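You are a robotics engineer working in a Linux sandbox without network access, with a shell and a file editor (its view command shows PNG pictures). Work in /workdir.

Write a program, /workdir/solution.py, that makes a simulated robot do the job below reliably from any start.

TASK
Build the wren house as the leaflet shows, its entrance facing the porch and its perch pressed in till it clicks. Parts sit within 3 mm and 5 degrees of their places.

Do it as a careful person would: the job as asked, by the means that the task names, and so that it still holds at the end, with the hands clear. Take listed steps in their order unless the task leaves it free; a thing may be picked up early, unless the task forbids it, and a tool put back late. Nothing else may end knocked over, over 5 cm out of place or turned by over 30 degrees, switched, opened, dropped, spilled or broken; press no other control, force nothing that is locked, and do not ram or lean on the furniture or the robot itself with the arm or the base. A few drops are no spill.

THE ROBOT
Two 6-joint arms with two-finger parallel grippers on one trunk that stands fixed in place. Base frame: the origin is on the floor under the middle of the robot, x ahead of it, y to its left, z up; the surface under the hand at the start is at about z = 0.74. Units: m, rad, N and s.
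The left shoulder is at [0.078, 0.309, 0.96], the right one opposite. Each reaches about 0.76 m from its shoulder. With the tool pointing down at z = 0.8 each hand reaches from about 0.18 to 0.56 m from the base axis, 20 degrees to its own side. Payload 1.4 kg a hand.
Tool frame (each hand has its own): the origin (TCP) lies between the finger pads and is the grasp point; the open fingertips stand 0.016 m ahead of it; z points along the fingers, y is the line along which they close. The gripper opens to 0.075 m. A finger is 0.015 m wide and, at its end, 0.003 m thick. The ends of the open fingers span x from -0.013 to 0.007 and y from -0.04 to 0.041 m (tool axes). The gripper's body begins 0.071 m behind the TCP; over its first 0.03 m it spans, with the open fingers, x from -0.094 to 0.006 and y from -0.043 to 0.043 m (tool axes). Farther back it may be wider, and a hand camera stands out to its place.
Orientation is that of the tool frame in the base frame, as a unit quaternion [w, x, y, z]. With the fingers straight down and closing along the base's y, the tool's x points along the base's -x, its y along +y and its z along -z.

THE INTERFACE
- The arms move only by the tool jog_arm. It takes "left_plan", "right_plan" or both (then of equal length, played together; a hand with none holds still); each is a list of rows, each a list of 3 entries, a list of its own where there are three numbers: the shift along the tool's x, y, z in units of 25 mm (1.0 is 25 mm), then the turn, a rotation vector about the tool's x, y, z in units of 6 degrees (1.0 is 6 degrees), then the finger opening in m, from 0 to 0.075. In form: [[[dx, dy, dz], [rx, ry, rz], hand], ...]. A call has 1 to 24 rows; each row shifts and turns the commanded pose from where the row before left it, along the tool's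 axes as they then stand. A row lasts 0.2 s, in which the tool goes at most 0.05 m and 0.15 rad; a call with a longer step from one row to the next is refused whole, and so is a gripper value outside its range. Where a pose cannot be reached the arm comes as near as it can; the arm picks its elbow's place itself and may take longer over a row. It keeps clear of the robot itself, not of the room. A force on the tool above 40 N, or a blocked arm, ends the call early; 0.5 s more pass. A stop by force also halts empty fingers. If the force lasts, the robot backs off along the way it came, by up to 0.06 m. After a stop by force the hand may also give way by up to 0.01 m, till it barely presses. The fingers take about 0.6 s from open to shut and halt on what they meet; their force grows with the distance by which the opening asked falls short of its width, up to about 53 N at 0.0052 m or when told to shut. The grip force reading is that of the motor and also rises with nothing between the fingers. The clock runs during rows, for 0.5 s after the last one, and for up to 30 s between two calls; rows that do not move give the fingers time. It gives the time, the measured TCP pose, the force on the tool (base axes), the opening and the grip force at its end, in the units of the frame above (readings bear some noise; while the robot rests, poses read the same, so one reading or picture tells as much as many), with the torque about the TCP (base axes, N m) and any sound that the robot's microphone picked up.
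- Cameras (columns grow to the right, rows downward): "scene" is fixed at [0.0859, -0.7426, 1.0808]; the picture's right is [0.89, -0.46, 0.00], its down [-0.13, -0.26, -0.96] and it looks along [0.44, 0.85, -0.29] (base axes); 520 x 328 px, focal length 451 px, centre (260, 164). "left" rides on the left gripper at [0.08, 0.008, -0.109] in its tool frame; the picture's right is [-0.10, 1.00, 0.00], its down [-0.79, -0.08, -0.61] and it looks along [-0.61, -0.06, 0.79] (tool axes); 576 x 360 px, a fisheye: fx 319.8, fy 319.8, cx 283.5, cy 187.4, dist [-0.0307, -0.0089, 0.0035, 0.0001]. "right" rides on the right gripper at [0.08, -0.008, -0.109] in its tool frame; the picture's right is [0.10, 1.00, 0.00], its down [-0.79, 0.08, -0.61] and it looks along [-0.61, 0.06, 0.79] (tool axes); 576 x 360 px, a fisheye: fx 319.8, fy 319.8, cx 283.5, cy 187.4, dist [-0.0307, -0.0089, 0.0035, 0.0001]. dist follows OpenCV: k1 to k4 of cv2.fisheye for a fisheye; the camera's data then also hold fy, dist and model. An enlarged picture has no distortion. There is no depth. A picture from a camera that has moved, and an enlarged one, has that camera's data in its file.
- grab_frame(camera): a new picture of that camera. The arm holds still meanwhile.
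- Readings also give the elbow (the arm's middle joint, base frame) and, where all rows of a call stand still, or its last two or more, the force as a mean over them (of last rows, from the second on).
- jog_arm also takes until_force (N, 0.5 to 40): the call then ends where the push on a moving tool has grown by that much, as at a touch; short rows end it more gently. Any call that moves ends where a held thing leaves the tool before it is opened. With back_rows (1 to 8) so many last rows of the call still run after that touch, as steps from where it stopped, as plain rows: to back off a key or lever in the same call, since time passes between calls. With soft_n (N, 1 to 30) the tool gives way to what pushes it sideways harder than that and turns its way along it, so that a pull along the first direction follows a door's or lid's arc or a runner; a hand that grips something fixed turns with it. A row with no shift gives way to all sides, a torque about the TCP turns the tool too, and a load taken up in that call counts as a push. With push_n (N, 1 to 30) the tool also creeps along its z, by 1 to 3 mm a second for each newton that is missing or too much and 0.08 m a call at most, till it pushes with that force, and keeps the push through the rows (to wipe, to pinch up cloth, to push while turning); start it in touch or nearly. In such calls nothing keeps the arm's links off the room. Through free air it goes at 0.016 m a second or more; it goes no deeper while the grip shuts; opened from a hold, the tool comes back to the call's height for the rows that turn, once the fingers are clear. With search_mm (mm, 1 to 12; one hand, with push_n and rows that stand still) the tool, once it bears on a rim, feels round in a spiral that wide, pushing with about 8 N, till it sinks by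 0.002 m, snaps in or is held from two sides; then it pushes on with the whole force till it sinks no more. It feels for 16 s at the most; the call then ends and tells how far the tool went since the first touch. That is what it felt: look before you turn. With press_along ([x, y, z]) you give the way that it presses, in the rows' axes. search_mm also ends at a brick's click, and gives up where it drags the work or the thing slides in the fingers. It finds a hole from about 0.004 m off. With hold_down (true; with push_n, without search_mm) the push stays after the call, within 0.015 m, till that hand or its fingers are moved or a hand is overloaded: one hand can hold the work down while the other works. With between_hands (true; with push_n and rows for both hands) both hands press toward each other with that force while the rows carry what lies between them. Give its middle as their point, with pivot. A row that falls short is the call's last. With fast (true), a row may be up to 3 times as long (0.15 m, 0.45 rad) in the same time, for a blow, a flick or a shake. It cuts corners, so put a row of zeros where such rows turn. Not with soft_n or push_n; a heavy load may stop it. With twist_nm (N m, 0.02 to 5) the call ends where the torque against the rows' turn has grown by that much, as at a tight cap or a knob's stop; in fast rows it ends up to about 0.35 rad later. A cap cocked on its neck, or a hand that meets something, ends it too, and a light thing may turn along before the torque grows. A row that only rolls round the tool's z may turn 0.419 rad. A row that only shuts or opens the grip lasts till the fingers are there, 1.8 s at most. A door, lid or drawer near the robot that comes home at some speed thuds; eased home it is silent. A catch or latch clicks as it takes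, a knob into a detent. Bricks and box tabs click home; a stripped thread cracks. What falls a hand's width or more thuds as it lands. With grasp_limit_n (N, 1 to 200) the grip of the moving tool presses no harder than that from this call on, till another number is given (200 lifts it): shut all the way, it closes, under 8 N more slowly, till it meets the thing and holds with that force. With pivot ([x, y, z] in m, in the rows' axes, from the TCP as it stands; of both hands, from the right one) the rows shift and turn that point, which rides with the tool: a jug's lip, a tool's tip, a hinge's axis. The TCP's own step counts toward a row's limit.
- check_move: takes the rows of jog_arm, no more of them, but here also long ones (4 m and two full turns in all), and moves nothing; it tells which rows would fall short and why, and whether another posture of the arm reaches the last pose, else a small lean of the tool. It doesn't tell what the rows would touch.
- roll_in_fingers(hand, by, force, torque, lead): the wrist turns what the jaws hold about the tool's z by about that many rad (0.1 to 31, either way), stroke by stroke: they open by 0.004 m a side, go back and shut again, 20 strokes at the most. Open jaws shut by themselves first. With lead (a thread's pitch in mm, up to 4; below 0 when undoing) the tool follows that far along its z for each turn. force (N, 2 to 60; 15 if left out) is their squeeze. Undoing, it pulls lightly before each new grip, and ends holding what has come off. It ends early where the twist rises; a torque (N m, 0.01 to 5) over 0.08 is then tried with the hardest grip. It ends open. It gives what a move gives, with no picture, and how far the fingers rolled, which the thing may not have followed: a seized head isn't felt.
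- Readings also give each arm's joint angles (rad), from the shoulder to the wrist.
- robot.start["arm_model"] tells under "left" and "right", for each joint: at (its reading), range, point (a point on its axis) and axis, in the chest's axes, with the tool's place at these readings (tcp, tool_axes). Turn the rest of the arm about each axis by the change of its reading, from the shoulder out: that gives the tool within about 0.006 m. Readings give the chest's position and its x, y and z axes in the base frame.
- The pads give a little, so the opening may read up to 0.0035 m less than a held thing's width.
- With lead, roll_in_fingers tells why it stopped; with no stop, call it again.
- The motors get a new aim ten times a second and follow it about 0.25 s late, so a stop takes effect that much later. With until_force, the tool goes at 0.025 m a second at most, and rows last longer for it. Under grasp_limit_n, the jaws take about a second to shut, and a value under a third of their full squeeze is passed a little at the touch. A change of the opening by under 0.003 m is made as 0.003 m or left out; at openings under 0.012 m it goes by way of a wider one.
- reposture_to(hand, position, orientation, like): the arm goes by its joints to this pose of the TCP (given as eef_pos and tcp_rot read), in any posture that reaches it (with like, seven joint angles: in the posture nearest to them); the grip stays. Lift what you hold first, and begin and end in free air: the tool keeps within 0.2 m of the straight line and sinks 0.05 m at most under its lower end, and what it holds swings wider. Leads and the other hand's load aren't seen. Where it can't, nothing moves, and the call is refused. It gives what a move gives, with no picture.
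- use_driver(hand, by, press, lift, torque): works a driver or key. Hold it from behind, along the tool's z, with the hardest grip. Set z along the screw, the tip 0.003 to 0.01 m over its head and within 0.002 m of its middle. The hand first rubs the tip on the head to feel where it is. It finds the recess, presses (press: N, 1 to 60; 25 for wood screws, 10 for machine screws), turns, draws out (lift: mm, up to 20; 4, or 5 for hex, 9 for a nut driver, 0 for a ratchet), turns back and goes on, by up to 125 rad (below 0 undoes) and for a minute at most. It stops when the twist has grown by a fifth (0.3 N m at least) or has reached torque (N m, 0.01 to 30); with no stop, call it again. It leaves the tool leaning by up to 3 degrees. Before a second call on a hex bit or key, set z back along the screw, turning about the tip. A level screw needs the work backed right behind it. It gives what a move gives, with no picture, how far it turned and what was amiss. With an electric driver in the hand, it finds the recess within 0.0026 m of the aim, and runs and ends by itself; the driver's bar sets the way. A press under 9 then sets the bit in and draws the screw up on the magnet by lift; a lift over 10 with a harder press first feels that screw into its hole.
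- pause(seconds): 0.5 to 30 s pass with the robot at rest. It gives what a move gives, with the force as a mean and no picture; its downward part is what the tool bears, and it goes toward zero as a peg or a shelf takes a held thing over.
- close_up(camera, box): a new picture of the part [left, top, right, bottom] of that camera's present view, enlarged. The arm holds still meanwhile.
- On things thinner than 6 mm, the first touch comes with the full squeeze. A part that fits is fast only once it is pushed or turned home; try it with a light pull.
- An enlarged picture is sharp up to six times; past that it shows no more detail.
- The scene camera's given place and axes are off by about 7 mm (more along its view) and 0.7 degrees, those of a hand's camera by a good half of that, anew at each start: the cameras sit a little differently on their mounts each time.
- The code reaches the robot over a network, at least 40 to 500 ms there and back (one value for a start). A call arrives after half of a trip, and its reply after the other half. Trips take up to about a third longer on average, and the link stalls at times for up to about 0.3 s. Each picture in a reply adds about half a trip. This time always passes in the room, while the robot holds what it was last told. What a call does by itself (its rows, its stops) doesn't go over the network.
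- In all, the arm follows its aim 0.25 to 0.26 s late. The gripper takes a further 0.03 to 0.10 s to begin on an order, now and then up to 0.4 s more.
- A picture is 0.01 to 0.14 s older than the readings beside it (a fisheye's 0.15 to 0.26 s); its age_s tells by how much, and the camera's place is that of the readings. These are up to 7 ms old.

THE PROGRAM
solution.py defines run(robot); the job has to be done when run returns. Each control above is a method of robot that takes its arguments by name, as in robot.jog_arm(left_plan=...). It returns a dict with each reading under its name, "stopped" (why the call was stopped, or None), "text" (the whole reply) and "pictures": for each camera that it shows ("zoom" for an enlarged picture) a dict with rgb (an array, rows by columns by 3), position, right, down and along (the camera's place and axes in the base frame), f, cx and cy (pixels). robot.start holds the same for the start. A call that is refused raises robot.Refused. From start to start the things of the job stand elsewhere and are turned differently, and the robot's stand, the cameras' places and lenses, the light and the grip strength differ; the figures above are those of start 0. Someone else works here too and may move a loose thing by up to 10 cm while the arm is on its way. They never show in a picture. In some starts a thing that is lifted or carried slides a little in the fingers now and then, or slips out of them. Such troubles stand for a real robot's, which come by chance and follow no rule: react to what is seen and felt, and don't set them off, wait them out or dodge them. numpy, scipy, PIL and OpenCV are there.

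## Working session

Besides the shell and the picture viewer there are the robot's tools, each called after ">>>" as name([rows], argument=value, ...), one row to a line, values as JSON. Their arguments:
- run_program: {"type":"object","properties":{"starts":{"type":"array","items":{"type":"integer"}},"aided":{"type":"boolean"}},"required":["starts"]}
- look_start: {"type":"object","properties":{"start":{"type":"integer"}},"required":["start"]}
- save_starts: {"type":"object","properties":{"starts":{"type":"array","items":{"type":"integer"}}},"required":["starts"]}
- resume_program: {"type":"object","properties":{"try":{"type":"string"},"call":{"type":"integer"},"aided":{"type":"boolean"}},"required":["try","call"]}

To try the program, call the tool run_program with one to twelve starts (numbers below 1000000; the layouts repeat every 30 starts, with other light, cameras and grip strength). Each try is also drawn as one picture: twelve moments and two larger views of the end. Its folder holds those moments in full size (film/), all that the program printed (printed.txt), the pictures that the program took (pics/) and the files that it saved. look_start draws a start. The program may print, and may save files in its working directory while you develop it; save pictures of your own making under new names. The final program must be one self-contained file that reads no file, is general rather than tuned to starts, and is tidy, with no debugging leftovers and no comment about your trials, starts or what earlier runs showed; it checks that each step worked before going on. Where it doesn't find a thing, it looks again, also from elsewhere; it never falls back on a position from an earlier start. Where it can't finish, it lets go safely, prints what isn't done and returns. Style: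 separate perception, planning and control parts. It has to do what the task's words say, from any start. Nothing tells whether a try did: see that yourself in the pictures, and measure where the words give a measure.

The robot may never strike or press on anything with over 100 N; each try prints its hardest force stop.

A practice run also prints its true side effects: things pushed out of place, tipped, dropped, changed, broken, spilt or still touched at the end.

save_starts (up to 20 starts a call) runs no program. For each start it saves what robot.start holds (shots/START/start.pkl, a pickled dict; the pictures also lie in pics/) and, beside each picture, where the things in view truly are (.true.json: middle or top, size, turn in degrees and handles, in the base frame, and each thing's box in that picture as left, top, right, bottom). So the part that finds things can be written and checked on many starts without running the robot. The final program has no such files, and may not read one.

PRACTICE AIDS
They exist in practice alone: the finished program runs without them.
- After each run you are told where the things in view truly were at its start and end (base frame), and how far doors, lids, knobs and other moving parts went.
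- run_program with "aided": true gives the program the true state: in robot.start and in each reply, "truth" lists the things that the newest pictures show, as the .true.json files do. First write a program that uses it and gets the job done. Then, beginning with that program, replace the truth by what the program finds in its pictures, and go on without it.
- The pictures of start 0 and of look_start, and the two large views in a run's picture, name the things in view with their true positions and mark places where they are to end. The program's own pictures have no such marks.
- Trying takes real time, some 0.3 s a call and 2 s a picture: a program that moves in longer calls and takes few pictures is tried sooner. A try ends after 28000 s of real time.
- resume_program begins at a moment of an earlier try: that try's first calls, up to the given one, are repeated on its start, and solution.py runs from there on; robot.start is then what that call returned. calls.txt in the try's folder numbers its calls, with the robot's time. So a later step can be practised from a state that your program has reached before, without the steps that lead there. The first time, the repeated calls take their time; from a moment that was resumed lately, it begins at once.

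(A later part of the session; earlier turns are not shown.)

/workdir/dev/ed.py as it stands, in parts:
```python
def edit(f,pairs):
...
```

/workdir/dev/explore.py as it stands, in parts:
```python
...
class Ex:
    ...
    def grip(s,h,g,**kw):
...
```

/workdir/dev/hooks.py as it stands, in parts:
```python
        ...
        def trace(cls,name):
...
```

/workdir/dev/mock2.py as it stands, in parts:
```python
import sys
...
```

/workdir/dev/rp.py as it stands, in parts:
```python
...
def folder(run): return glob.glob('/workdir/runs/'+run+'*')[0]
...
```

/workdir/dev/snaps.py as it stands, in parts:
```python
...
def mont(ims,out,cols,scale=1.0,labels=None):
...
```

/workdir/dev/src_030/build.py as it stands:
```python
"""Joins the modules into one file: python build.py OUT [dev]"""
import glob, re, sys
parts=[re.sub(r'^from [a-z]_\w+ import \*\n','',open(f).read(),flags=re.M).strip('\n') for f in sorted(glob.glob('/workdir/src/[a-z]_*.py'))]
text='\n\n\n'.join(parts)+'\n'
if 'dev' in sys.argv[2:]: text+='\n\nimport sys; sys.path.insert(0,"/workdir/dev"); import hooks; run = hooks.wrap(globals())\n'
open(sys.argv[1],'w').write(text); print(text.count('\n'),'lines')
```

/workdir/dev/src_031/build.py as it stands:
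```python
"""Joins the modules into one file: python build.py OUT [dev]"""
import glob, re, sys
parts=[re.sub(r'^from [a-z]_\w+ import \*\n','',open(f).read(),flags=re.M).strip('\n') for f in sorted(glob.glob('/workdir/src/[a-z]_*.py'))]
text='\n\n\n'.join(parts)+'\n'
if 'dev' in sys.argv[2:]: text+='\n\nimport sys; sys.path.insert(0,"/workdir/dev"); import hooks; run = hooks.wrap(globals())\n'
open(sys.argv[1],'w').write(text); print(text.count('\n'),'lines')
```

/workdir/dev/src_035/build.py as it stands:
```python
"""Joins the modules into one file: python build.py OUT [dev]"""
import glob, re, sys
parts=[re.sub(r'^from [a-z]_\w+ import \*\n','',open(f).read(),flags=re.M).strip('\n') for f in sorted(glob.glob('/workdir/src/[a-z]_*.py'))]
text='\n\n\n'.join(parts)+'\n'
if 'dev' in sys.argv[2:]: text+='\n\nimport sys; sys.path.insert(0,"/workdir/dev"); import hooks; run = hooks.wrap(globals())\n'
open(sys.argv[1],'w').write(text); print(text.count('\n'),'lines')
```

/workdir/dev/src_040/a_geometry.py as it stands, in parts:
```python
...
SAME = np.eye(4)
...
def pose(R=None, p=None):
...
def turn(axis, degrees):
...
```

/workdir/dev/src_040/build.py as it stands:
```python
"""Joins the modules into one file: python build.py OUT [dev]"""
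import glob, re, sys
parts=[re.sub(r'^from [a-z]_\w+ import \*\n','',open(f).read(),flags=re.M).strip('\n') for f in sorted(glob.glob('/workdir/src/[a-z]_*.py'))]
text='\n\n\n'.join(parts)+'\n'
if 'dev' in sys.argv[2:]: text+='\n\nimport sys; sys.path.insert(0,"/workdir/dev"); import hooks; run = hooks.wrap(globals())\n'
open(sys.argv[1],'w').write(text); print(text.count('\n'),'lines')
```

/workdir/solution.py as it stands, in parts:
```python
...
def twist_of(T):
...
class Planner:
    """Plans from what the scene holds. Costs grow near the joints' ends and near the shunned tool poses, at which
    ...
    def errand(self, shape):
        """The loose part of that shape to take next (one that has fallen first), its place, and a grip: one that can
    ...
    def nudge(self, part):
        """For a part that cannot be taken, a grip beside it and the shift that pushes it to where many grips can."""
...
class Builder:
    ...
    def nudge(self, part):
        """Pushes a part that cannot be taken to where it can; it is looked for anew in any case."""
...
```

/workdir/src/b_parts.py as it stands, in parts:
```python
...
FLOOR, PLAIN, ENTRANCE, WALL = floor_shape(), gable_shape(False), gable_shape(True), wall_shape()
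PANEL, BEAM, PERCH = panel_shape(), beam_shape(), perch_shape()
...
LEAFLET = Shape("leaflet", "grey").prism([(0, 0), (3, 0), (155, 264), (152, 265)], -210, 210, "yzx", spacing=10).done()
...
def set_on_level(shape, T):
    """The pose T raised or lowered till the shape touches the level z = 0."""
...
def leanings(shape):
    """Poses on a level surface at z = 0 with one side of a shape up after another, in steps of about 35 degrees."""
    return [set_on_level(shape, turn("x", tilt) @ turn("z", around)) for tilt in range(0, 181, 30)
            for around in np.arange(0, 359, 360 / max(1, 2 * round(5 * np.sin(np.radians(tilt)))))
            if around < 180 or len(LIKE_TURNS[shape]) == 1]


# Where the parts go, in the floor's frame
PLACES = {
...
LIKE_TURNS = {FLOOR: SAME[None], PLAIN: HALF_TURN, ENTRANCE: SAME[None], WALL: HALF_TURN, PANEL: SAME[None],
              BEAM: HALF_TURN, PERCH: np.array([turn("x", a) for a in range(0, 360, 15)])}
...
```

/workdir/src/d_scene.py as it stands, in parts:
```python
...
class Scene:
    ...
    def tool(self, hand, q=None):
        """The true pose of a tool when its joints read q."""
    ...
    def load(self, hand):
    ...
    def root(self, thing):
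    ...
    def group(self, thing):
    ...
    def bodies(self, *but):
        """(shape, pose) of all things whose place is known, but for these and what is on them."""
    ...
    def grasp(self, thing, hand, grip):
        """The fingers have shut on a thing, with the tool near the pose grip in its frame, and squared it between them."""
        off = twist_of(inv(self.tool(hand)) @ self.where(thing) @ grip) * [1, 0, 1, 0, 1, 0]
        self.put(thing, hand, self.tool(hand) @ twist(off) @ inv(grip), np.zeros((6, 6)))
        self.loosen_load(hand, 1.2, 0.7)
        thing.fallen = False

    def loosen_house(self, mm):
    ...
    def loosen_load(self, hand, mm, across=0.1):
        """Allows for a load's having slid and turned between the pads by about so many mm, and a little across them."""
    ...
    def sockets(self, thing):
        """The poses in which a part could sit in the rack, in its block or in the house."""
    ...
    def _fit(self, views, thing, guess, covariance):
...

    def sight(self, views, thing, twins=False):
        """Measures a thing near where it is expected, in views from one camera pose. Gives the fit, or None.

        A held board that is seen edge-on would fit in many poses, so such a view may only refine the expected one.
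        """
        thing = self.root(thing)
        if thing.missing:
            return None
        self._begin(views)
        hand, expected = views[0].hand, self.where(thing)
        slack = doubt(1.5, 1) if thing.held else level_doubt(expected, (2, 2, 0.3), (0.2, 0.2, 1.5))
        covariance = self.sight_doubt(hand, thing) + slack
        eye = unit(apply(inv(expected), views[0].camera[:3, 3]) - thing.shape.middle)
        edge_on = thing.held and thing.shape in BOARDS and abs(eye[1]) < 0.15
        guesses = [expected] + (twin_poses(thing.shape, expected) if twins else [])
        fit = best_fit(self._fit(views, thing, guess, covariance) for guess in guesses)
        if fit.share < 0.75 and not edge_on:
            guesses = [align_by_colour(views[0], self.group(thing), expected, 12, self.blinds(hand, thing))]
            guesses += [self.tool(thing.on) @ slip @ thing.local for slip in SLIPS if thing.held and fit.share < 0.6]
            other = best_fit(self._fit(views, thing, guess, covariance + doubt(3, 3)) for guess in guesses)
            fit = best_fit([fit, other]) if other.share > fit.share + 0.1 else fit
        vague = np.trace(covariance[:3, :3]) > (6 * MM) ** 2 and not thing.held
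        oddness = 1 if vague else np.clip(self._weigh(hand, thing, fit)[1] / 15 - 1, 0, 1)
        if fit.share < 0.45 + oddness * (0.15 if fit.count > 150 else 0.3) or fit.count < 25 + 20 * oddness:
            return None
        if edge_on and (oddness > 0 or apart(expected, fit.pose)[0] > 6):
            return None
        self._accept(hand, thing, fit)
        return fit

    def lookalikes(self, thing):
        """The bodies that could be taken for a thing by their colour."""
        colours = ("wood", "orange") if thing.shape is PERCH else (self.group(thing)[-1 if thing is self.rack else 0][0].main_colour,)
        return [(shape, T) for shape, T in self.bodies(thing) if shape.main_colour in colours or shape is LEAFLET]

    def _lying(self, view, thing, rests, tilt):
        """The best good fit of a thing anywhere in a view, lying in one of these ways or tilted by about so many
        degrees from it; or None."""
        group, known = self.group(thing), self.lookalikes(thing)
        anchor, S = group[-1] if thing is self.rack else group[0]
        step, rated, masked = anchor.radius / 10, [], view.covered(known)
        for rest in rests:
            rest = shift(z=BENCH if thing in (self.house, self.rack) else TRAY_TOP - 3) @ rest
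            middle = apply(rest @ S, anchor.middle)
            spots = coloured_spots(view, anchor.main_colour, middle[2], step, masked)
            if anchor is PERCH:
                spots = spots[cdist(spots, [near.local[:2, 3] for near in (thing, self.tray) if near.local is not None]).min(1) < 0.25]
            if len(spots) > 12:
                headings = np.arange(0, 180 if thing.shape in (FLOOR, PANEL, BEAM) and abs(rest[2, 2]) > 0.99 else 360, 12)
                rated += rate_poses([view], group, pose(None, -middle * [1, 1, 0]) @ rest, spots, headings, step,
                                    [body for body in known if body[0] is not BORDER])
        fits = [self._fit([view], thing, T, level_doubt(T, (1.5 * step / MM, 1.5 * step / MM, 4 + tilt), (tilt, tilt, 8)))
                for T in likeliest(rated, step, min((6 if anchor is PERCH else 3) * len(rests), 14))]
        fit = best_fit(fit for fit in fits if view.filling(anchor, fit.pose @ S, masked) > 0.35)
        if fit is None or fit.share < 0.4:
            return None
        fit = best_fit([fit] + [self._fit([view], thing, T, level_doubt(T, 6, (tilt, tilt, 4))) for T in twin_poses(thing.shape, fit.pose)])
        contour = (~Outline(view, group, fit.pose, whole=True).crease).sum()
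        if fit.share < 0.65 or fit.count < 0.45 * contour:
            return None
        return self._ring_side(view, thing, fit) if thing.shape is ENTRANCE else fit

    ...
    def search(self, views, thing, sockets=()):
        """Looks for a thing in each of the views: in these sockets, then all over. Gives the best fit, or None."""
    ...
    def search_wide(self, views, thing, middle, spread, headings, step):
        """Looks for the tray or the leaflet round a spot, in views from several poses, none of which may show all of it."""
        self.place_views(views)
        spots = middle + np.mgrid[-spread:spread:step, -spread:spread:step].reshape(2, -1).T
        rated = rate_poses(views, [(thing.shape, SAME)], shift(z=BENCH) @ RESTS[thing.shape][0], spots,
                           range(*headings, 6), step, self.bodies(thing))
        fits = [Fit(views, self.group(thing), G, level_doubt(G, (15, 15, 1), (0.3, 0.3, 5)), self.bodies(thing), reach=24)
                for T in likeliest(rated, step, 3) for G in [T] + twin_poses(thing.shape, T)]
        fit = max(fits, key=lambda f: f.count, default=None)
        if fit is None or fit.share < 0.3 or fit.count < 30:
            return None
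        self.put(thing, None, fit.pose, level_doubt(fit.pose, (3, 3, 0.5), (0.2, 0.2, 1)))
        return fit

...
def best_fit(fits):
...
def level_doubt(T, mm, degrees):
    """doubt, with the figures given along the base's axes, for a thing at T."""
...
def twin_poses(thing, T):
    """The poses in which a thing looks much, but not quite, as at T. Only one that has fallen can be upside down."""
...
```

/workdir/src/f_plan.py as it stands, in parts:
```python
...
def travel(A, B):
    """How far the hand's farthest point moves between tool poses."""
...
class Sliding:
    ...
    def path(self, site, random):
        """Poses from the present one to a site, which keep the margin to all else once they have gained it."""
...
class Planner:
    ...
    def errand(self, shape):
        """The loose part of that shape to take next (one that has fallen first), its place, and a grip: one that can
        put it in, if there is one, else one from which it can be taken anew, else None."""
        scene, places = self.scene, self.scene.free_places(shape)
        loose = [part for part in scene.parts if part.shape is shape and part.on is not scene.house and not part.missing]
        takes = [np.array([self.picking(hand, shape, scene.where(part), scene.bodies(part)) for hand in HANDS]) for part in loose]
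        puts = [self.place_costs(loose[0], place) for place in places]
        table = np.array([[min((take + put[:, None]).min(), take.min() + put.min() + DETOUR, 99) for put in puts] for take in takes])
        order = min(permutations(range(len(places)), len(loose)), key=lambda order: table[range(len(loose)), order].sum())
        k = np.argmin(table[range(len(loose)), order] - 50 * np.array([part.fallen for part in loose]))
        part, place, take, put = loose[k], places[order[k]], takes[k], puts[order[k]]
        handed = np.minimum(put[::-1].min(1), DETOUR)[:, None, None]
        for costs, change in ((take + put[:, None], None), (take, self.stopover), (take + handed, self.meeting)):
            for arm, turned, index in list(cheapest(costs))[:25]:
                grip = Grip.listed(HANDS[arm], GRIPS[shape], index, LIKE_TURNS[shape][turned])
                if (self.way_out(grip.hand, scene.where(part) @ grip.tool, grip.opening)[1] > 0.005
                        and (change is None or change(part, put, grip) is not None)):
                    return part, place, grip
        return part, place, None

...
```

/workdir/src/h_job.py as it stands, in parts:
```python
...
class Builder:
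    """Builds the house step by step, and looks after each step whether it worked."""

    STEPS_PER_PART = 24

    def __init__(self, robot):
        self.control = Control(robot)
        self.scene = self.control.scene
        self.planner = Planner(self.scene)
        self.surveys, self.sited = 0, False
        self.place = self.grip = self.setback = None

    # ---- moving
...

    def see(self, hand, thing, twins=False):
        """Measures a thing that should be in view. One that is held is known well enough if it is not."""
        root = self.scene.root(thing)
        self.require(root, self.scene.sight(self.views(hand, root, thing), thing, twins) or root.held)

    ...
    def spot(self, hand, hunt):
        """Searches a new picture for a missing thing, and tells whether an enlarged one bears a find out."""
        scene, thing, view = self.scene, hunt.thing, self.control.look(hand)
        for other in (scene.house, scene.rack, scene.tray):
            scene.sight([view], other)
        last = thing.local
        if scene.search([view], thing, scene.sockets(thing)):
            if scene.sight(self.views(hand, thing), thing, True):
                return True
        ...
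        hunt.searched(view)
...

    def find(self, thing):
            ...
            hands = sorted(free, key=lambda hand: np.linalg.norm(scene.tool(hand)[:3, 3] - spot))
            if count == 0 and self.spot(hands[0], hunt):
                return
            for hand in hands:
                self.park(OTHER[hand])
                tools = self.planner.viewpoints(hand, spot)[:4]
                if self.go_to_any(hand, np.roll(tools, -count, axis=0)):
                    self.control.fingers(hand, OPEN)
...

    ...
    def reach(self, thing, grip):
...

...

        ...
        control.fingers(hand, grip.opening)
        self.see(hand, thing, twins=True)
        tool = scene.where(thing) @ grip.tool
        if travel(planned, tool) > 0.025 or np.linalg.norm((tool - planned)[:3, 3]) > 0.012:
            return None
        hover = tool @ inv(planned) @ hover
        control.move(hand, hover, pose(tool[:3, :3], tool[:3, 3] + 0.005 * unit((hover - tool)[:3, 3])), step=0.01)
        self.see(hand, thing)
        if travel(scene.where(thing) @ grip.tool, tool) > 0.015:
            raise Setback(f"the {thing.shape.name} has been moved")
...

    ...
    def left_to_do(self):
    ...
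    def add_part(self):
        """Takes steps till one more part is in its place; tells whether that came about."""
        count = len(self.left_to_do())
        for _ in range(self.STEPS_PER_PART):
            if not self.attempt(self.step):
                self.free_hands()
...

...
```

```bash
cd /workdir/dev; python - <<'E'
from ed import edit
edit('b_parts.py',[(('    """Poses on a level surface at z = 0 with one side','# Where the parts go'),'''    """Poses on a level surface at z = 0 with one side of a shape up after another, in steps of about 30 degrees."""
    return [set_on_level(shape, turn("x", tilt) @ turn("z", around)) for tilt in range(0, 181, 30)
            for around in np.arange(0, 359, 360 / max(1, 4 * round(2.8 * np.sin(np.radians(tilt)))))
            if around < 180 or len(LIKE_TURNS[shape]) == 1]


''')])
edit('d_scene.py',[
(('    def sight(self, views, thing, twins=False):','        thing = self.root(thing)\n        if thing.missing'),'''    def _best_twin(self, views, thing, fit, lead):
        """A fit, or that of one of its twin poses if it has more detail by that lead."""
        twins = [self._fit(views, thing, T, level_doubt(T, 4, (2, 2, 3))) for T in twin_poses(thing, fit.pose)]
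        return max([fit] + twins, key=lambda other: other.detail + lead * (other is fit))

    def sight(self, views, thing, lead=None):
        """Measures a thing near where it is expected, in views from one camera pose. Gives the fit, or None.

        With a lead its twin poses are tried too. A held board that is seen edge-on would fit in many poses, so such a
        view may only refine the expected one.
        """
'''),
("""        guesses = [expected] + (twin_poses(thing.shape, expected) if twins else [])
        fit = best_fit(self._fit(views, thing, guess, covariance) for guess in guesses)
""","""        fit = self._fit(views, thing, expected, covariance)
"""),
("""        vague = np.trace(""","""        if lead is not None:
            fit = self._best_twin(views, thing, fit, lead)
        vague = np.trace("""),
(("    def lookalikes(self, thing):","    def _lying("),'''    def lookalikes(self, thing):
        """The bodies that could be taken for a thing by their colour; the leaflet shows all of the colours."""
        colours = ("wood", "orange") if thing.shape is PERCH else (self.anchor(thing)[0].main_colour,)
        return [(shape, T) for shape, T in self.bodies(thing) if shape.main_colour in colours or shape is LEAFLET]

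    def anchor(self, thing):
        """The (shape, pose) in a thing's group by which it is searched for."""
        return self.group(thing)[-1 if thing is self.rack else 0]

'''),
("""        group, known = self.group(thing), self.lookalikes(thing)
        anchor, S = group[-1] if thing is self.rack else group[0]
""","""        group, known, (anchor, S) = self.group(thing), self.lookalikes(thing), self.anchor(thing)
        if thing.fallen and anchor not in (WALL, PERCH):
            known = [body for body in known if body[0] is not LEAFLET]
"""),
("""        fit = best_fit([fit] + [self._fit([view], thing, T, level_doubt(T, 6, (tilt, tilt, 4))) for T in twin_poses(thing.shape, fit.pose)])
""","""        fit = self._best_twin([view], thing, fit, 0)
"""),
("twin_poses(thing.shape, T)]\n        fit = max","twin_poses(thing, T)]\n        fit = max"),
("""        self.loosen_load(hand, 1.2, 0.7)
        thing.fallen = False
""","""        self.loosen_load(hand, 1.2, 0.7)
"""),
])
edit('f_plan.py',[("- 50 * np.array([part.fallen","- 100 * np.array([part.fallen")])
edit('h_job.py',[
("""    STEPS_PER_PART = 24
""","""    STEPS_PER_PART = 26
    TWIN_LEAD = 25
"""),
("""        self.surveys, self.sited = 0, False
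        self.place = self.grip = self.setback = None
""","""        self.surveys, self.steps, self.sited = 0, 0, False
        self.place = self.grip = self.setback = None
        self.spotted_from = SAME
"""),
("    def see(self, hand, thing, twins=False):","    def see(self, hand, thing, lead=None):"),
("thing, twins) or root.held)","thing, lead) or root.held)"),
("""        last = thing.local
""","""        last, self.spotted_from = thing.local, view.tool
"""),
("thing), thing, True):","thing), thing, 0):"),
("""            if count == 0 and self.spot(hands[0], hunt):
                return
""","""            if count == 0 and travel(scene.tool(hands[0]), self.spotted_from) > 0.03 and self.spot(hands[0], hunt):
                return
            self.steps += 0.3
"""),
("np.roll(tools, -count, axis=0)","self.planner.random.permutation(tools)"),
("""        self.see(hand, thing, twins=True)
""","""        self.see(hand, thing, self.TWIN_LEAD)
"""),
("""> 0.012:
            return None
""","""> 0.012:
            if thing.fallen:
                self.planner.shunned[hand].append(planned)
            return None
"""),
("""        self.see(hand, thing)
        if travel(""","""        self.see(hand, thing, self.TWIN_LEAD)
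        if travel("""),
("""        count = len(self.left_to_do())
        for _ in range(self.STEPS_PER_PART):
""","""        count, self.steps = len(self.left_to_do()), 0
        while self.steps < self.STEPS_PER_PART:
            self.steps += 1
"""),
])
E
grep -n "fallen" ../src/*.py; cat > t.py <<'E'
from rp import *
import time
np.set_printoptions(precision=2,suppress=True,linewidth=200)
print({s.name:len(leanings(s)) for s in (PLAIN,ENTRANCE,WALL,PANEL,BEAM,PERCH)})
def show(run,n,k):
    sc,views,th,D=load(glob.glob(folder(run)+'/v/%03d_search_%d.pkl'%(n,k))[0]); t=time.time()
    f=sc.search(views,th,sc.sockets(th))
    print(run,n,'none' if f is None else ('%.2f/%d d%d'%(f.share,f.count,f.detail),f.pose[:3,3]*1e3,f.pose[2,:3]),'%.0fs'%(time.time()-t),flush=True); return sc,th,f
for run,n,k in (('040_start15',57,9),('040_start16',50,8),('040_start16',53,8)): show(run,n,k)
for f in sorted(glob.glob(folder('040_start17')+'/v/*_search_7.pkl'))[:9]: show('040_start17',int(os.path.basename(f)[:3]),7)
E
python t.py
```

```text
../src/d_scene.py:15:    A missing thing is no longer at that pose, or has not been found yet; a fallen one may lie in any way.
../src/d_scene.py:20:        self.missing, self.fallen = local is None, False
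../src/d_scene.py:157:        """A thing has fallen out of a hand; till it is found it is taken to lie straight below."""
../src/d_scene.py:161:        thing.missing = thing.fallen = True
../src/d_scene.py:336:        if thing.fallen and anchor not in (WALL, PERCH):
../src/d_scene.py:386:        ways = [(RESTS[thing.shape], 2), (leanings(thing.shape), 12)] if thing.fallen else [(RESTS[thing.shape][:1], 2)]
../src/d_scene.py:448:    """The poses in which a thing looks much, but not quite, as at T. Only one that has fallen can be upside down."""
../src/d_scene.py:453:        middle, turns = shift(z=4), [turn(axis, 180) for axis in ("zxy" if thing.fallen else "z")]
../src/e_reach.py:140:    Those that cost RESCUE or more are meant for a part that has fallen."""
../src/f_plan.py:355:        """The loose part of that shape to take next (one that has fallen first), its place, and a grip: one that can
../src/f_plan.py:363:        k = np.argmin(table[range(len(loose)), order] - 100 * np.array([part.fallen for part in loose]))
../src/h_job.py:148:            spot, thing.fallen = hunt.next_spot(), thing.fallen or (count > 2 and thing in scene.parts)
../src/h_job.py:183:            if thing.fallen:
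../src/h_job.py:219:                    part.fallen = True
../src/h_job.py:281:        part.fallen = True
../src/h_job.py:414:        part.fallen = True
{'plain gable': 20, 'entrance gable': 38, 'wall': 20, 'roof panel': 38, 'ridge beam': 20, 'perch': 20}
040_start15 57 ('0.93/151 d233', array([333.93,  79.05, 798.56]), array([1.  , 0.  , 0.02])) 14s
040_start16 50 ('0.96/153 d185', array([400.95,  72.18, 774.12]), array([0.83, 0.02, 0.56])) 15s
040_start16 53 ('0.97/173 d264', array([402.66,  72.62, 773.43]), array([ 0.84, -0.  ,  0.54])) 14s
040_start17 14 ('0.89/164 d157', array([523.53, 233.  , 795.89]), array([ 1.  ,  0.01, -0.  ])) 6s
040_start17 15 none 6s
040_start17 16 ('0.91/212 d164', array([518.87, 229.88, 795.99]), array([ 1.  , -0.01, -0.03])) 13s
040_start17 17 ('0.83/131 d103', array([524.47, 231.66, 794.2 ]), array([ 1.  ,  0.01, -0.01])) 7s
040_start17 18 ('0.83/121 d134', array([524.04, 232.15, 794.01]), array([ 1.,  0., -0.])) 8s
040_start17 19 ('0.92/198 d223', array([524.64, 232.  , 794.1 ]), array([ 1.,  0., -0.])) 10s
040_start17 20 ('0.86/168 d160', array([523.43, 232.59, 794.88]), array([ 1.,  0., -0.])) 8s
040_start17 21 ('0.86/124 d105', array([522.67, 234.99, 793.94]), array([ 1.  , -0.  ,  0.01])) 6s
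040_start17 22 none 8s
```

```bash
cd /workdir/dev; cat > t.py <<'E'
from rp import *
import time
np.set_printoptions(precision=2,suppress=True,linewidth=200)
def show(run,n,k):
    sc,views,th,D=load(glob.glob(folder(run)+'/v/%03d_search_%d.pkl'%(n,k))[0]); t=time.time()
    f=sc.search(views,th,sc.sockets(th))
    p=Planner(sc); part,place,grip=p.errand(th.shape)
    print(run,n,part is th,None if grip is None else (grip.hand,grip.width,twist_of(grip.tool)),'%.0fs'%(time.time()-t),flush=True)
    if grip is None:
        try: print(p.nudge(part))
        except Setback as e: print(e)
for run,n,k in (('040_start15',57,9),('040_start16',50,8),('040_start16',53,8),('040_start17',19,7)): show(run,n,k)
E
python t.py; cd ../src; python build.py ../solution.py dev; cd ../dev; timeout 500 python mock2.py 0 2>&1 | tail -5
```

```text
040_start15 57 True ('right', np.float64(0.014), array([ 0.01,  0.  ,  0.03,  0.  , -2.72,  0.  ])) 13s
040_start16 50 True ('left', np.float64(0.014), array([ 0.  , -0.  ,  0.03, -3.  ,  0.  ,  0.94])) 14s
040_start16 53 True ('left', np.float64(0.014), array([ 0.  , -0.  ,  0.03, -3.  ,  0.  ,  0.94])) 12s
040_start17 19 True ('left', np.float64(0.01), array([ 0.05, -0.  ,  0.04, -1.91,  0.  ,  2.49])) 10s
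2732 lines
    release perch[ 410. -309.  755.]
    take perch[ 410. -310.  755.] right[-23.   0.  12. 173.  -0.  50.]
    deliver perch[ 409. -310.  776.]
    release perch[405.  92. 796.]
0 left [] sim 478 calls 254 pics 98 cpu 35
```

```bash
cd /workdir; echo '{"plain gable":0.35,"entrance gable":0.35,"wall":0.35,"roof panel":0.8,"ridge beam":0.5,"perch":0.4}' > dev/DROP; rm -rf dev/src_041; cp -r src dev/src_041
```

```text
(no output)
```

>>> run_program(starts=[15,16,18,19,20,21,22,23], aided=true)

```text
start 15: the program ran to its end; ended at 676 s after 348 calls; force stops 0; side effects: none; picture: runs/041_start15/film.png
truly, at the start (base frame, m): wren house floor middle [0.469, 0.113, 0.749], turned 74.0 degrees; plain gable middle [0.498, 0.351, 0.828], turned -92.0 degrees; entrance gable middle [0.428, 0.353, 0.828], turned -92.0 degrees; wren house wall middle [0.353, 0.356, 0.803], turned -92.0 degrees; roof panel middle [0.419, -0.149, 0.759], turned -8.0 degrees; wren house wall middle [0.283, 0.358, 0.803], turned -92.0 degrees; roof panel middle [0.461, -0.316, 0.759], turned 89.0 degrees; ridge beam middle [0.268, -0.15, 0.758], turned -169.0 degrees; perch middle [0.287, -0.301, 0.755], turned 52.0 degrees; roof parts board middle [0.376, -0.249, 0.751], turned -84.0 degrees; slotted wall board middle [0.388, 0.354, 0.752], turned -92.0 degrees
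truly, at the end (base frame, m): wren house floor middle [0.387, 0.11, 0.749], turned 45.0 degrees; plain gable middle [0.341, 0.157, 0.821], turned 45.0 degrees; entrance gable middle [0.411, 0.086, 0.821], turned 45.0 degrees; wren house wall middle [0.412, 0.157, 0.796], turned 135.0 degrees; roof panel middle [0.551, 0.034, 0.751], turned 79.0 degrees; wren house wall middle [0.34, 0.086, 0.796], turned 135.0 degrees; roof panel middle [0.34, 0.085, 0.868], turned -135.0 degrees; ridge beam middle [0.268, -0.15, 0.758], turned -169.0 degrees; perch middle [0.287, -0.301, 0.755], turned 52.0 degrees; slotted wall board middle [0.388, 0.354, 0.752], turned -92.0 degrees; roof parts board middle [0.376, -0.249, 0.751], turned -84.0 degrees
the roof panel slipped out of the fingers
Not in place: roof panel, ridge beam, perch. Last setback: the roof panel slipped out of the fingers.

start 16: the program ran to its end; ended at 805 s after 361 calls; force stops 0; side effects: none; picture: runs/041_start16/film.png
truly, at the start (base frame, m): wren house floor middle [0.508, 0.176, 0.749], turned 100.0 degrees; plain gable middle [0.552, 0.39, 0.828], turned -90.0 degrees; entrance gable middle [0.482, 0.39, 0.828], turned -90.0 degrees; wren house wall middle [0.407, 0.39, 0.803], turned -90.0 degrees; roof panel middle [0.5, -0.114, 0.759], turned 88.0 degrees; wren house wall middle [0.337, 0.39, 0.803], turned -90.0 degrees; roof panel middle [0.509, -0.275, 0.759], turned 104.0 degrees; ridge beam middle [0.342, -0.135, 0.758], turned 0.0 degrees; perch middle [0.389, -0.131, 0.755], turned -35.0 degrees; slotted wall board middle [0.442, 0.39, 0.752], turned -90.0 degrees; roof parts board middle [0.442, -0.17, 0.751], turned -90.0 degrees; wren house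 leaflet middle [0.745, 0.142, 0.873], turned -93.0 degrees
truly, at the end (base frame, m): wren house floor middle [0.428, 0.15, 0.749], turned 61.0 degrees; plain gable middle [0.371, 0.181, 0.821], turned -119.0 degrees; entrance gable middle [0.459, 0.133, 0.821], turned 61.0 degrees; wren house wall middle [0.439, 0.201, 0.796], turned 151.0 degrees; roof panel middle [0.496, -0.113, 0.759], turned 88.0 degrees; wren house wall middle [0.391, 0.113, 0.796], turned 151.0 degrees; roof panel middle [0.384, -0.005, 0.75], turned 28.0 degrees; ridge beam middle [0.342, -0.135, 0.758], turned 0.0 degrees; perch middle [0.388, -0.133, 0.755], turned -109.0 degrees; slotted wall board middle [0.442, 0.39, 0.752], turned -90.0 degrees; roof parts board middle [0.442, -0.17, 0.751], turned -90.0 degrees
the entrance gable slipped out of the fingers
the fingers missed the entrance gable
the roof panel slipped out of the fingers
the roof panel is not seen where it should be
the roof panel can be neither taken nor pushed
Not in place: roof panel, roof panel, ridge beam, perch. Last setback: the roof panel can be neither taken nor pushed.

start 18: the program ran to its end; ended at 645 s after 388 calls; force stops 0; side effects: none; picture: runs/041_start18/film.png
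truly, at the start (base frame, m): wren house floor middle [0.479, -0.006, 0.749], turned -68.0 degrees; plain gable middle [0.551, 0.306, 0.828], turned -88.0 degrees; entrance gable middle [0.481, 0.304, 0.828], turned -88.0 degrees; wren house wall middle [0.406, 0.301, 0.803], turned -88.0 degrees; roof panel middle [0.524, -0.192, 0.759], turned 72.0 degrees; wren house wall middle [0.336, 0.299, 0.803], turned -88.0 degrees; roof panel middle [0.545, -0.359, 0.759], turned -139.0 degrees; ridge beam middle [0.357, -0.245, 0.758], turned 0.0 degrees; perch middle [0.415, -0.362, 0.755], turned 99.0 degrees; slotted wall board middle [0.441, 0.302, 0.752], turned -88.0 degrees; roof parts board middle [0.457, -0.28, 0.751], turned -90.0 degrees
truly, at the end (base frame, m): wren house floor middle [0.36, -0.039, 0.749], turned 0.0 degrees; plain gable middle [0.361, 0.026, 0.821], turned 0.0 degrees; entrance gable middle [0.36, -0.073, 0.821], turned 0.0 degrees; wren house wall middle [0.411, -0.025, 0.796], turned -90.0 degrees; roof panel middle [0.412, -0.024, 0.868], turned 0.0 degrees; wren house wall middle [0.31, -0.024, 0.796], turned -90.0 degrees; roof panel middle [0.309, -0.023, 0.868], turned 180.0 degrees; ridge beam middle [0.361, -0.024, 0.892], turned 0.0 degrees; perch middle [0.36, -0.092, 0.794], turned 0.0 degrees; slotted wall board middle [0.441, 0.302, 0.752], turned -88.0 degrees; roof parts board middle [0.457, -0.28, 0.751], turned -90.0 degrees
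the plain gable slipped out of the fingers
the wall slipped out of the fingers
the roof panel slipped out of the fingers
the ridge beam slipped out of the fingers

start 19: the program ran to its end; ended at 693 s after 294 calls; force stops 0; side effects: none; picture: runs/041_start19/film.png
truly, at the start (base frame, m): wren house floor middle [0.402, 0.089, 0.749], turned 37.0 degrees; plain gable middle [0.499, 0.335, 0.828], turned -96.0 degrees; entrance gable middle [0.429, 0.342, 0.828], turned -96.0 degrees; wren house wall middle [0.355, 0.349, 0.803], turned -96.0 degrees; roof panel middle [0.406, -0.126, 0.759], turned -123.0 degrees; wren house wall middle [0.285, 0.356, 0.803], turned -96.0 degrees; roof panel middle [0.444, -0.316, 0.759], turned -26.0 degrees; ridge beam middle [0.291, -0.203, 0.758], turned 6.0 degrees; perch middle [0.298, -0.318, 0.776], turned 96.0 degrees; roof parts board middle [0.394, -0.228, 0.751], turned -84.0 degrees; slotted wall board middle [0.389, 0.346, 0.752], turned -96.0 degrees; wren house leaflet middle [0.702, 0.108, 0.873], turned -82.0 degrees
truly, at the end (base frame, m): wren house floor middle [0.384, 0.12, 0.749], turned 16.0 degrees; plain gable middle [0.366, 0.182, 0.821], turned -164.0 degrees; entrance gable middle [0.394, 0.086, 0.821], turned 15.0 degrees; wren house wall middle [0.428, 0.147, 0.796], turned 106.0 degrees; roof panel middle [0.408, -0.137, 0.759], turned -117.0 degrees; wren house wall middle [0.332, 0.12, 0.796], turned -74.0 degrees; roof panel middle [0.339, -0.026, 0.752], turned 122.0 degrees; ridge beam middle [0.291, -0.203, 0.758], turned 6.0 degrees; perch middle [0.298, -0.318, 0.776], turned 96.0 degrees; slotted wall board middle [0.389, 0.346, 0.752],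 turned -96.0 degrees; roof parts board middle [0.394, -0.228, 0.751], turned -84.0 degrees
the wall slipped out of the fingers
the entrance gable slipped out of the fingers
the roof panel slipped out of the fingers
the roof panel can be neither taken nor pushed
the roof panel can be neither taken nor pushed
the roof panel can be neither taken nor pushed
the roof panel can be neither taken nor pushed
the roof panel can be neither taken nor pushed
the roof panel can be neither taken nor pushed
the roof panel can be neither taken nor pushed
Not in place: roof panel, roof panel, ridge beam, perch. Last setback: the roof panel can be neither taken nor pushed.

start 20: the program ran to its end; ended at 642 s after 265 calls; force stops 0; side effects: wren roof0 is still touched; picture: runs/041_start20/film.png
truly, at the start (base frame, m): wren house floor middle [0.311, 0.017, 0.749], turned 147.0 degrees; plain gable middle [0.449, 0.276, 0.828], turned -93.0 degrees; entrance gable middle [0.379, 0.28, 0.828], turned -93.0 degrees; wren house wall middle [0.304, 0.283, 0.803], turned -93.0 degrees; roof panel middle [0.402, -0.201, 0.759], turned -91.0 degrees; wren house wall middle [0.233, 0.285, 0.803], turned -93.0 degrees; roof panel middle [0.366, -0.342, 0.759], turned -27.0 degrees; ridge beam middle [0.247, -0.223, 0.758], turned -1.0 degrees; perch middle [0.304, -0.199, 0.755], turned -47.0 degrees; roof parts board middle [0.346, -0.259, 0.751], turned -91.0 degrees; slotted wall board middle [0.339, 0.281, 0.752], turned -93.0 degrees; wren house leaflet middle [0.634, -0.023, 0.873], turned -94.0 degrees
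truly, at the end (base frame, m): wren house floor middle [0.311, 0.017, 0.749], turned 147.0 degrees; plain gable middle [0.275, -0.037, 0.821], turned -33.0 degrees; entrance gable middle [0.33, 0.046, 0.821], turned 147.0 degrees; wren house wall middle [0.261, 0.032, 0.796], turned -124.0 degrees; roof panel middle [0.201, 0.058, 0.782], turned -30.0 degrees; wren house wall middle [0.344, -0.023, 0.796], turned -124.0 degrees; roof panel middle [0.366, -0.342, 0.759], turned -27.0 degrees; ridge beam middle [0.247, -0.223, 0.758], turned -1.0 degrees; perch middle [0.304, -0.199, 0.755], turned -47.0 degrees; slotted wall board middle [0.339, 0.281, 0.752], turned -93.0 degrees; roof parts board middle [0.346, -0.259, 0.751], turned -91.0 degrees
a move was refused: row 1 steps farther than a row can; nothing moved
the roof panel slipped out of the fingers
the roof panel can be neither taken nor pushed
the roof panel can be neither taken nor pushed
the roof panel can be neither taken nor pushed
the roof panel can be neither taken nor pushed
the roof panel can be neither taken nor pushed
the roof panel has been moved
the roof panel is not seen where it should be
the roof panel can be neither taken nor pushed
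the roof panel can be neither taken nor pushed
Not in place: roof panel, roof panel, ridge beam, perch. Last setback: the roof panel can be neither taken nor pushed.

start 21: the program ran to its end; ended at 621 s after 308 calls; force stops 0; side effects: none; picture: runs/041_start21/film.png
truly, at the start (base frame, m): wren house floor middle [0.403, 0.093, 0.749], turned -46.0 degrees; plain gable middle [0.552, 0.34, 0.828], turned -90.0 degrees; entrance gable middle [0.482, 0.34, 0.828], turned -90.0 degrees; wren house wall middle [0.407, 0.34, 0.803], turned -90.0 degrees; roof panel middle [0.459, -0.125, 0.759], turned -94.0 degrees; wren house wall middle [0.337, 0.34, 0.803], turned -90.0 degrees; roof panel middle [0.454, -0.311, 0.759], turned -79.0 degrees; ridge beam middle [0.336, -0.178, 0.758], turned -3.0 degrees; perch middle [0.412, -0.225, 0.755], turned 178.0 degrees; roof parts board middle [0.434, -0.219, 0.751], turned -93.0 degrees; slotted wall board middle [0.442, 0.34, 0.752], turned -90.0 degrees
truly, at the end (base frame, m): wren house floor middle [0.409, 0.109, 0.749], turned 29.0 degrees; plain gable middle [0.378, 0.165, 0.821], turned -151.0 degrees; entrance gable middle [0.426, 0.078, 0.821], turned 29.0 degrees; wren house wall middle [0.445, 0.146, 0.796], turned 119.0 degrees; roof panel middle [0.466, -0.133, 0.759], turned -90.0 degrees; wren house wall middle [0.358, 0.098, 0.796], turned -61.0 degrees; roof panel middle [0.338, -0.037, 0.75], turned 56.0 degrees; ridge beam middle [0.343, -0.185, 0.758], turned -1.0 degrees; perch middle [0.412, -0.223, 0.755], turned 93.0 degrees; slotted wall board middle [0.442, 0.34, 0.752], turned -90.0 degrees; roof parts board middle [0.434, -0.219, 0.751], turned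 -93.0 degrees
a straight move is out of reach
the plain gable slipped out of the fingers
the wall slipped out of the fingers
the roof panel slipped out of the fingers
the roof panel can be neither taken nor pushed
the roof panel can be neither taken nor pushed
the roof panel can be neither taken nor pushed
the roof panel can be neither taken nor pushed
the roof panel can be neither taken nor pushed
the roof panel can be neither taken nor pushed
the roof panel can be neither taken nor pushed
Not in place: roof panel, roof panel, ridge beam, perch. Last setback: the roof panel can be neither taken nor pushed.

start 22: the program ran to its end; ended at 470 s after 249 calls; force stops 0; side effects: none; picture: runs/041_start22/film.png
truly, at the start (base frame, m): wren house floor middle [0.443, 0.167, 0.749], turned 19.0 degrees; plain gable middle [0.599, 0.418, 0.828], turned -88.0 degrees; entrance gable middle [0.529, 0.416, 0.828], turned -88.0 degrees; wren house wall middle [0.454, 0.414, 0.803], turned -88.0 degrees; roof panel middle [0.551, -0.063, 0.759], turned -88.0 degrees; wren house wall middle [0.384, 0.412, 0.803], turned -88.0 degrees; roof panel middle [0.592, -0.227, 0.759], turned 53.0 degrees; ridge beam middle [0.423, -0.049, 0.758], turned 14.0 degrees; perch middle [0.45, -0.22, 0.755], turned 20.0 degrees; roof parts board middle [0.498, -0.124, 0.751], turned -88.0 degrees; slotted wall board middle [0.489, 0.415, 0.752], turned -88.0 degrees
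truly, at the end (base frame, m): wren house floor middle [0.442, 0.167, 0.749], turned 19.0 degrees; plain gable middle [0.42, 0.228, 0.821], turned -161.0 degrees; entrance gable middle [0.453, 0.134, 0.821], turned 19.0 degrees; wren house wall middle [0.484, 0.198, 0.796], turned 109.0 degrees; roof panel middle [0.551, -0.063, 0.759], turned -88.0 degrees; wren house wall middle [0.39, 0.165, 0.796], turned 109.0 degrees; roof panel middle [0.411, 0.006, 0.777], turned 160.0 degrees; ridge beam middle [0.424, -0.049, 0.758], turned 15.0 degrees; perch middle [0.45, -0.22, 0.755], turned 20.0 degrees; slotted wall board middle [0.489, 0.415, 0.752], turned -88.0 degrees
the plain gable slipped out of the fingers
the fingers missed the plain gable
a move was refused: row 1 steps farther than a row can; nothing moved
the roof panel slipped out of the fingers
the roof panel is not seen where it should be
the roof panel can be neither taken nor pushed
the roof panel can be neither taken nor pushed
the roof panel can be neither taken nor pushed
the roof panel can be neither taken nor pushed
the roof panel can be neither taken nor pushed
the roof panel can be neither taken nor pushed
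the roof panel can be neither taken nor pushed
the roof panel can be neither taken nor pushed
the roof panel can be neither taken nor pushed
Not in place: roof panel, roof panel, ridge beam, perch. Last setback: the roof panel can be neither taken nor pushed.

start 23: the program ran to its end; ended at 633 s after 380 calls; force stops 0; side effects: none; picture: runs/041_start23/film.png
truly, at the start (base frame, m): wren house floor middle [0.42, 0.072, 0.749], turned -14.0 degrees; plain gable middle [0.551, 0.352, 0.828], turned -93.0 degrees; entrance gable middle [0.481, 0.356, 0.828], turned -93.0 degrees; wren house wall middle [0.406, 0.36, 0.803], turned -93.0 degrees; roof panel middle [0.47, -0.127, 0.759], turned 48.0 degrees; wren house wall middle [0.336, 0.363, 0.803], turned -93.0 degrees; roof panel middle [0.523, -0.327, 0.759], turned -12.0 degrees; ridge beam middle [0.339, -0.189, 0.758], turned 1.0 degrees; perch middle [0.393, -0.249, 0.755], turned -138.0 degrees; roof parts board middle [0.44, -0.222, 0.751], turned -89.0 degrees; slotted wall board middle [0.441, 0.358, 0.752], turned -93.0 degrees; wren house leaflet middle [0.726, 0.181, 0.873], turned -87.0 degrees
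truly, at the end (base frame, m): wren house floor middle [0.363, 0.045, 0.749], turned 150.0 degrees; plain gable middle [0.332, -0.011, 0.821], turned 150.0 degrees; entrance gable middle [0.381, 0.075, 0.821], turned 150.0 degrees; roof panel middle [0.401, 0.007, 0.868], turned -30.0 degrees; wren house wall middle [0.399, 0.008, 0.796], turned -120.0 degrees; roof panel middle [0.312, 0.057, 0.868], turned 150.0 degrees; ridge beam middle [0.356, 0.032, 0.892], turned -29.0 degrees; slotted wall board middle [0.441, 0.358, 0.752], turned -93.0 degrees; roof parts board middle [0.44, -0.222, 0.751], turned -89.0 degrees
the floor is not seen where it should be
a move was refused: row 1 steps farther than a row can; nothing moved
the roof panel slipped out of the fingers
the roof panel slipped out of the fingers
the ridge beam slipped out of the fingers
the ridge beam is not seen where it should be
the ridge beam is not seen where it should be
```

```bash
cd /workdir; for s in 15 16 19 20 21 22; do echo "== $s"; awk '/DROP roof/{n++} n>=1' runs/041_start$s/log.txt | grep -v "^       [rl] p\|WITHDRAW\|sight floor\|sight rack\|sight tray" | head -17 | cut -c1-130; done
```

```text
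== 15
   => DROP roof panel [448.6  37.5 944.1]
!! the roof panel slipped out of the fingers
 314.8 #186 FIND roof panel
         v059l search roof panel ok 0.94/168 [-59.5 -28.7  26.4  35.9 165.1 -18.9] s-1
         v060l sight roof panel ok 0.98/191 [ 0.1 -0.2  0.1  0.   0.2  0.1] s1
 314.8 #188 FETCH roof panel
 314.8 #188 NUDGE roof panel
         v061l sight roof panel ok 0.98/121 [ 0.6  1.3 -0.7 -0.2  0.2  0.3] s3
         v062l sight roof panel ok 1.00/83 [ 0.1  0.1 -0.4 -0.   0.   0. ] s0
 350.4 #199 FIND roof panel
         v063l search roof panel FAIL 1.00/83  
         v064l search roof panel ok 0.97/154 [11.3 18.3  3.1  2.5 21.1 12.2] s-1
         v065l sight roof panel ok 0.98/156 [ 0.  -0.2  0.  -0.   0.2  0. ] s0
 366.0 #204 FETCH roof panel
 366.0 #204 NUDGE roof panel
         v066l sight roof panel ok 0.84/115 [-1.3 -0.2  0.5 -0.2 -0.   0.1] s2
         v067l sight roof panel ok 0.84/89 [-0.2 -0.2  0.3 -0.1  0.  -0. ] s2
== 16
   => DROP roof panel [401.7  86.5 881. ]
!! the roof panel slipped out of the fingers
 425.4 #222 FIND roof panel
         v066r search roof panel FAIL 0.88/53  
         v067r search roof panel ok 1.00/111 [ -79.3   17.2   29.1   -8.  -146.2    6.6] s-1
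         v068r sight roof panel ok 1.00/147 [-0.4 -0.4  0.5 -1.2  0.7 -0.7] s1
 437.9 #227 FETCH roof panel
 437.9 #227 NUDGE roof panel
         v069r sight roof panel ok 1.00/78 [-3.6  1.7 -0.7 -0.2 -0.6 -0.1] s8
         v070r sight roof panel ok 1.00/85 [-0.7  0.3 -0.6 -0.1 -0.2 -0.1] s2
 467.1 #235 FIND roof panel
         v071r search roof panel FAIL 0.60/56  
         v072r search roof panel ok 0.97/188 [ 3.7 10.8  0.6 -0.1 -0.2  4.8] s-1
         v073r sight roof panel ok 0.99/192 [ 0.3  0.4 -0.1  0.1  0.2  0. ] s4
 476.7 #240 FETCH roof panel
 476.7 #240 NUDGE roof panel
         v074r sight roof panel ok 1.00/78 [-1.4  0.8 -0.4 -0.1 -0.3 -0.1] s2
== 19
   => DROP roof panel [367.3   9.1 890.6]
!! the roof panel slipped out of the fingers
 485.5 #219 FIND roof panel
         v067r search roof panel ok 1.00/98 [ -46.9   24.1   -7.2   36.9 -153.4  -22.9] s-1
         v068r sight roof panel ok 1.00/123 [ 0.   0.1 -0.2  0.1 -0.  -0. ] s0
 485.5 #221 FETCH roof panel
 485.5 #221 NUDGE roof panel
         v069r sight roof panel ok 1.00/105 [-1.1 -0.6 -0.2  0.2 -0.4 -0.1] s1
         v070r sight roof panel ok 0.99/121 [-0.9 -0.5 -0.5  0.1 -0.3 -0. ] s3
 512.1 #229 FIND roof panel
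         v071r search roof panel ok 1.00/106 [-15.9  -1.7  -2.1  -9.3  -5.4 -13.9] s-1
         v072r sight roof panel ok 1.00/105 [ 0.1  0.1  0.1 -0.1  0.1 -0. ] s1
 512.1 #231 FETCH roof panel
 512.1 #231 NUDGE roof panel
!! the roof panel can be neither taken nor pushed
 512.1 #231 FIND roof panel
         v073r search roof panel ok 0.93/181 [-0.3 -0.3  0.7  0.  -0.1 -0.3] s-1
== 20
   => DROP roof panel [254.3  23.5 894.4]
!! the roof panel slipped out of the fingers
 238.6 #162 FIND roof panel
         v054r search roof panel ok 0.80/121 [-46.3   3.3  35.8  10.4 -91.6   7.1] s-1
         v055r sight roof panel ok 0.75/127 [-0.   0.4 -0.1 -0.2 -0.1 -0.1] s2
 243.1 #167 FETCH roof panel
 243.1 #167 NUDGE roof panel
!! the roof panel can be neither taken nor pushed
 243.1 #167 FIND roof panel
         v056r search roof panel FAIL 0.63/59  
         v057r search roof panel FAIL 0.71/46  
         v058r search roof panel FAIL 0.63/59  
         v060r search roof panel FAIL 0.77/51  
         v061r search roof panel ok 0.73/107 [ 11.3 -35.7  26.1 -68.9  65.8 -73.7] s-1
         v062r sight roof panel FAIL 0.73/104  
         v063r search roof panel ok 0.87/130 [ 25.7  -6.2   4.2  -8.   19.5 -43.2] s-1
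         v064r sight roof panel ok 0.72/118 [ 0.  -0.1  0.1 -0.2  0.1  0.4] s0
== 21
   => DROP roof panel [388.1  -1.5 902.1]
!! the roof panel slipped out of the fingers
 395.0 #225 FIND roof panel
         v065r search roof panel FAIL 0.81/29  
         v066r search roof panel ok 0.89/152 [ -56.8  -10.6   11.6   39.8 -154.7  -17.5] s-1
         v067r sight roof panel ok 0.97/195 [ 0.2  1.3 -1.3  0.4  0.3  0.1] s10
 408.8 #230 FETCH roof panel
 408.8 #230 NUDGE roof panel
         v068r sight roof panel ok 0.99/66 [-0.5  0.8  0.1 -0.1  0.1 -0. ] s1
         v069r sight roof panel ok 1.00/80 [-0.  -0.4  0.1  0.   0.1 -0. ] s1
 434.4 #239 FIND roof panel
         v070r search roof panel ok 0.75/45 [-29.  -25.5 -53.4 -32.5  57.9 -49.2] s-1
         v071r sight roof panel FAIL 0.75/43  
         v072r search roof panel ok 0.95/183 [-18.2 -14.7   3.7  -2.8  -0.5   0.1] s-1
         v073r sight roof panel ok 0.95/186 [ 0.9  1.5 -2.1  0.2  0.8  0.1] s13
 442.3 #245 FETCH roof panel
 442.3 #245 NUDGE roof panel
== 22
   => DROP roof panel [453.1  99.6 934. ]
!! the roof panel slipped out of the fingers
 316.8 #209 FIND roof panel
         v066r search roof panel ok 0.89/122 [ -25.6 -123.1   62.8   71.5  -31.1 -129.1] s-1
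         v067r sight roof panel ok 0.73/124 [-0.   0.3  0.2 -0.  -0.1  0.1] s1
 321.5 #214 FETCH roof panel
 321.5 #214 TAKE roof panel grip[-11.8   0.   25.9   0.  135.    0. ]
!! the roof panel is not seen where it should be
 346.5 #218 FIND roof panel
         v069r search roof panel ok 0.92/199 [  5.4 -39.1 -26.9  35.7  90.  -21.2] s-1
         v070r sight roof panel ok 0.91/197 [-0.2  0.2 -0.7  0.2  0.   0. ] s4
 346.5 #220 FETCH roof panel
 346.5 #220 NUDGE roof panel
!! the roof panel can be neither taken nor pushed
 346.5 #220 FIND roof panel
         v071r search roof panel ok 0.99/186 [ 0.2 -0.1  2.1  0.1 -0.4  0.2] s-1
         v072r sight roof panel ok 0.98/180 [-0.2  0.1 -0.6 -0.2  0.1 -0. ] s1
```

```bash
cd /workdir/dev; python - <<'E'
import cv2,glob,numpy as np
from snaps import mont
ims=[];L=[]
for r,ns in (('041_start15',(59,60)),('041_start16',(67,68)),('041_start19',(67,68)),('041_start20',(54,55)),('041_start21',(66,67)),('041_start22',(69,70))):
    for n in ns:
        i=cv2.imread('/workdir/runs/%s/v/%03d.jpg'%(r,n))[...,::-1]; ims.append(cv2.resize(i,None,fx=290/i.shape[0],fy=290/i.shape[0],interpolation=cv2.INTER_AREA)); L.append(r[9:]+':%d'%n)
mont(ims,'/tmp/m.png',4,1.0,L)
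E
```

```text
(no output)
```

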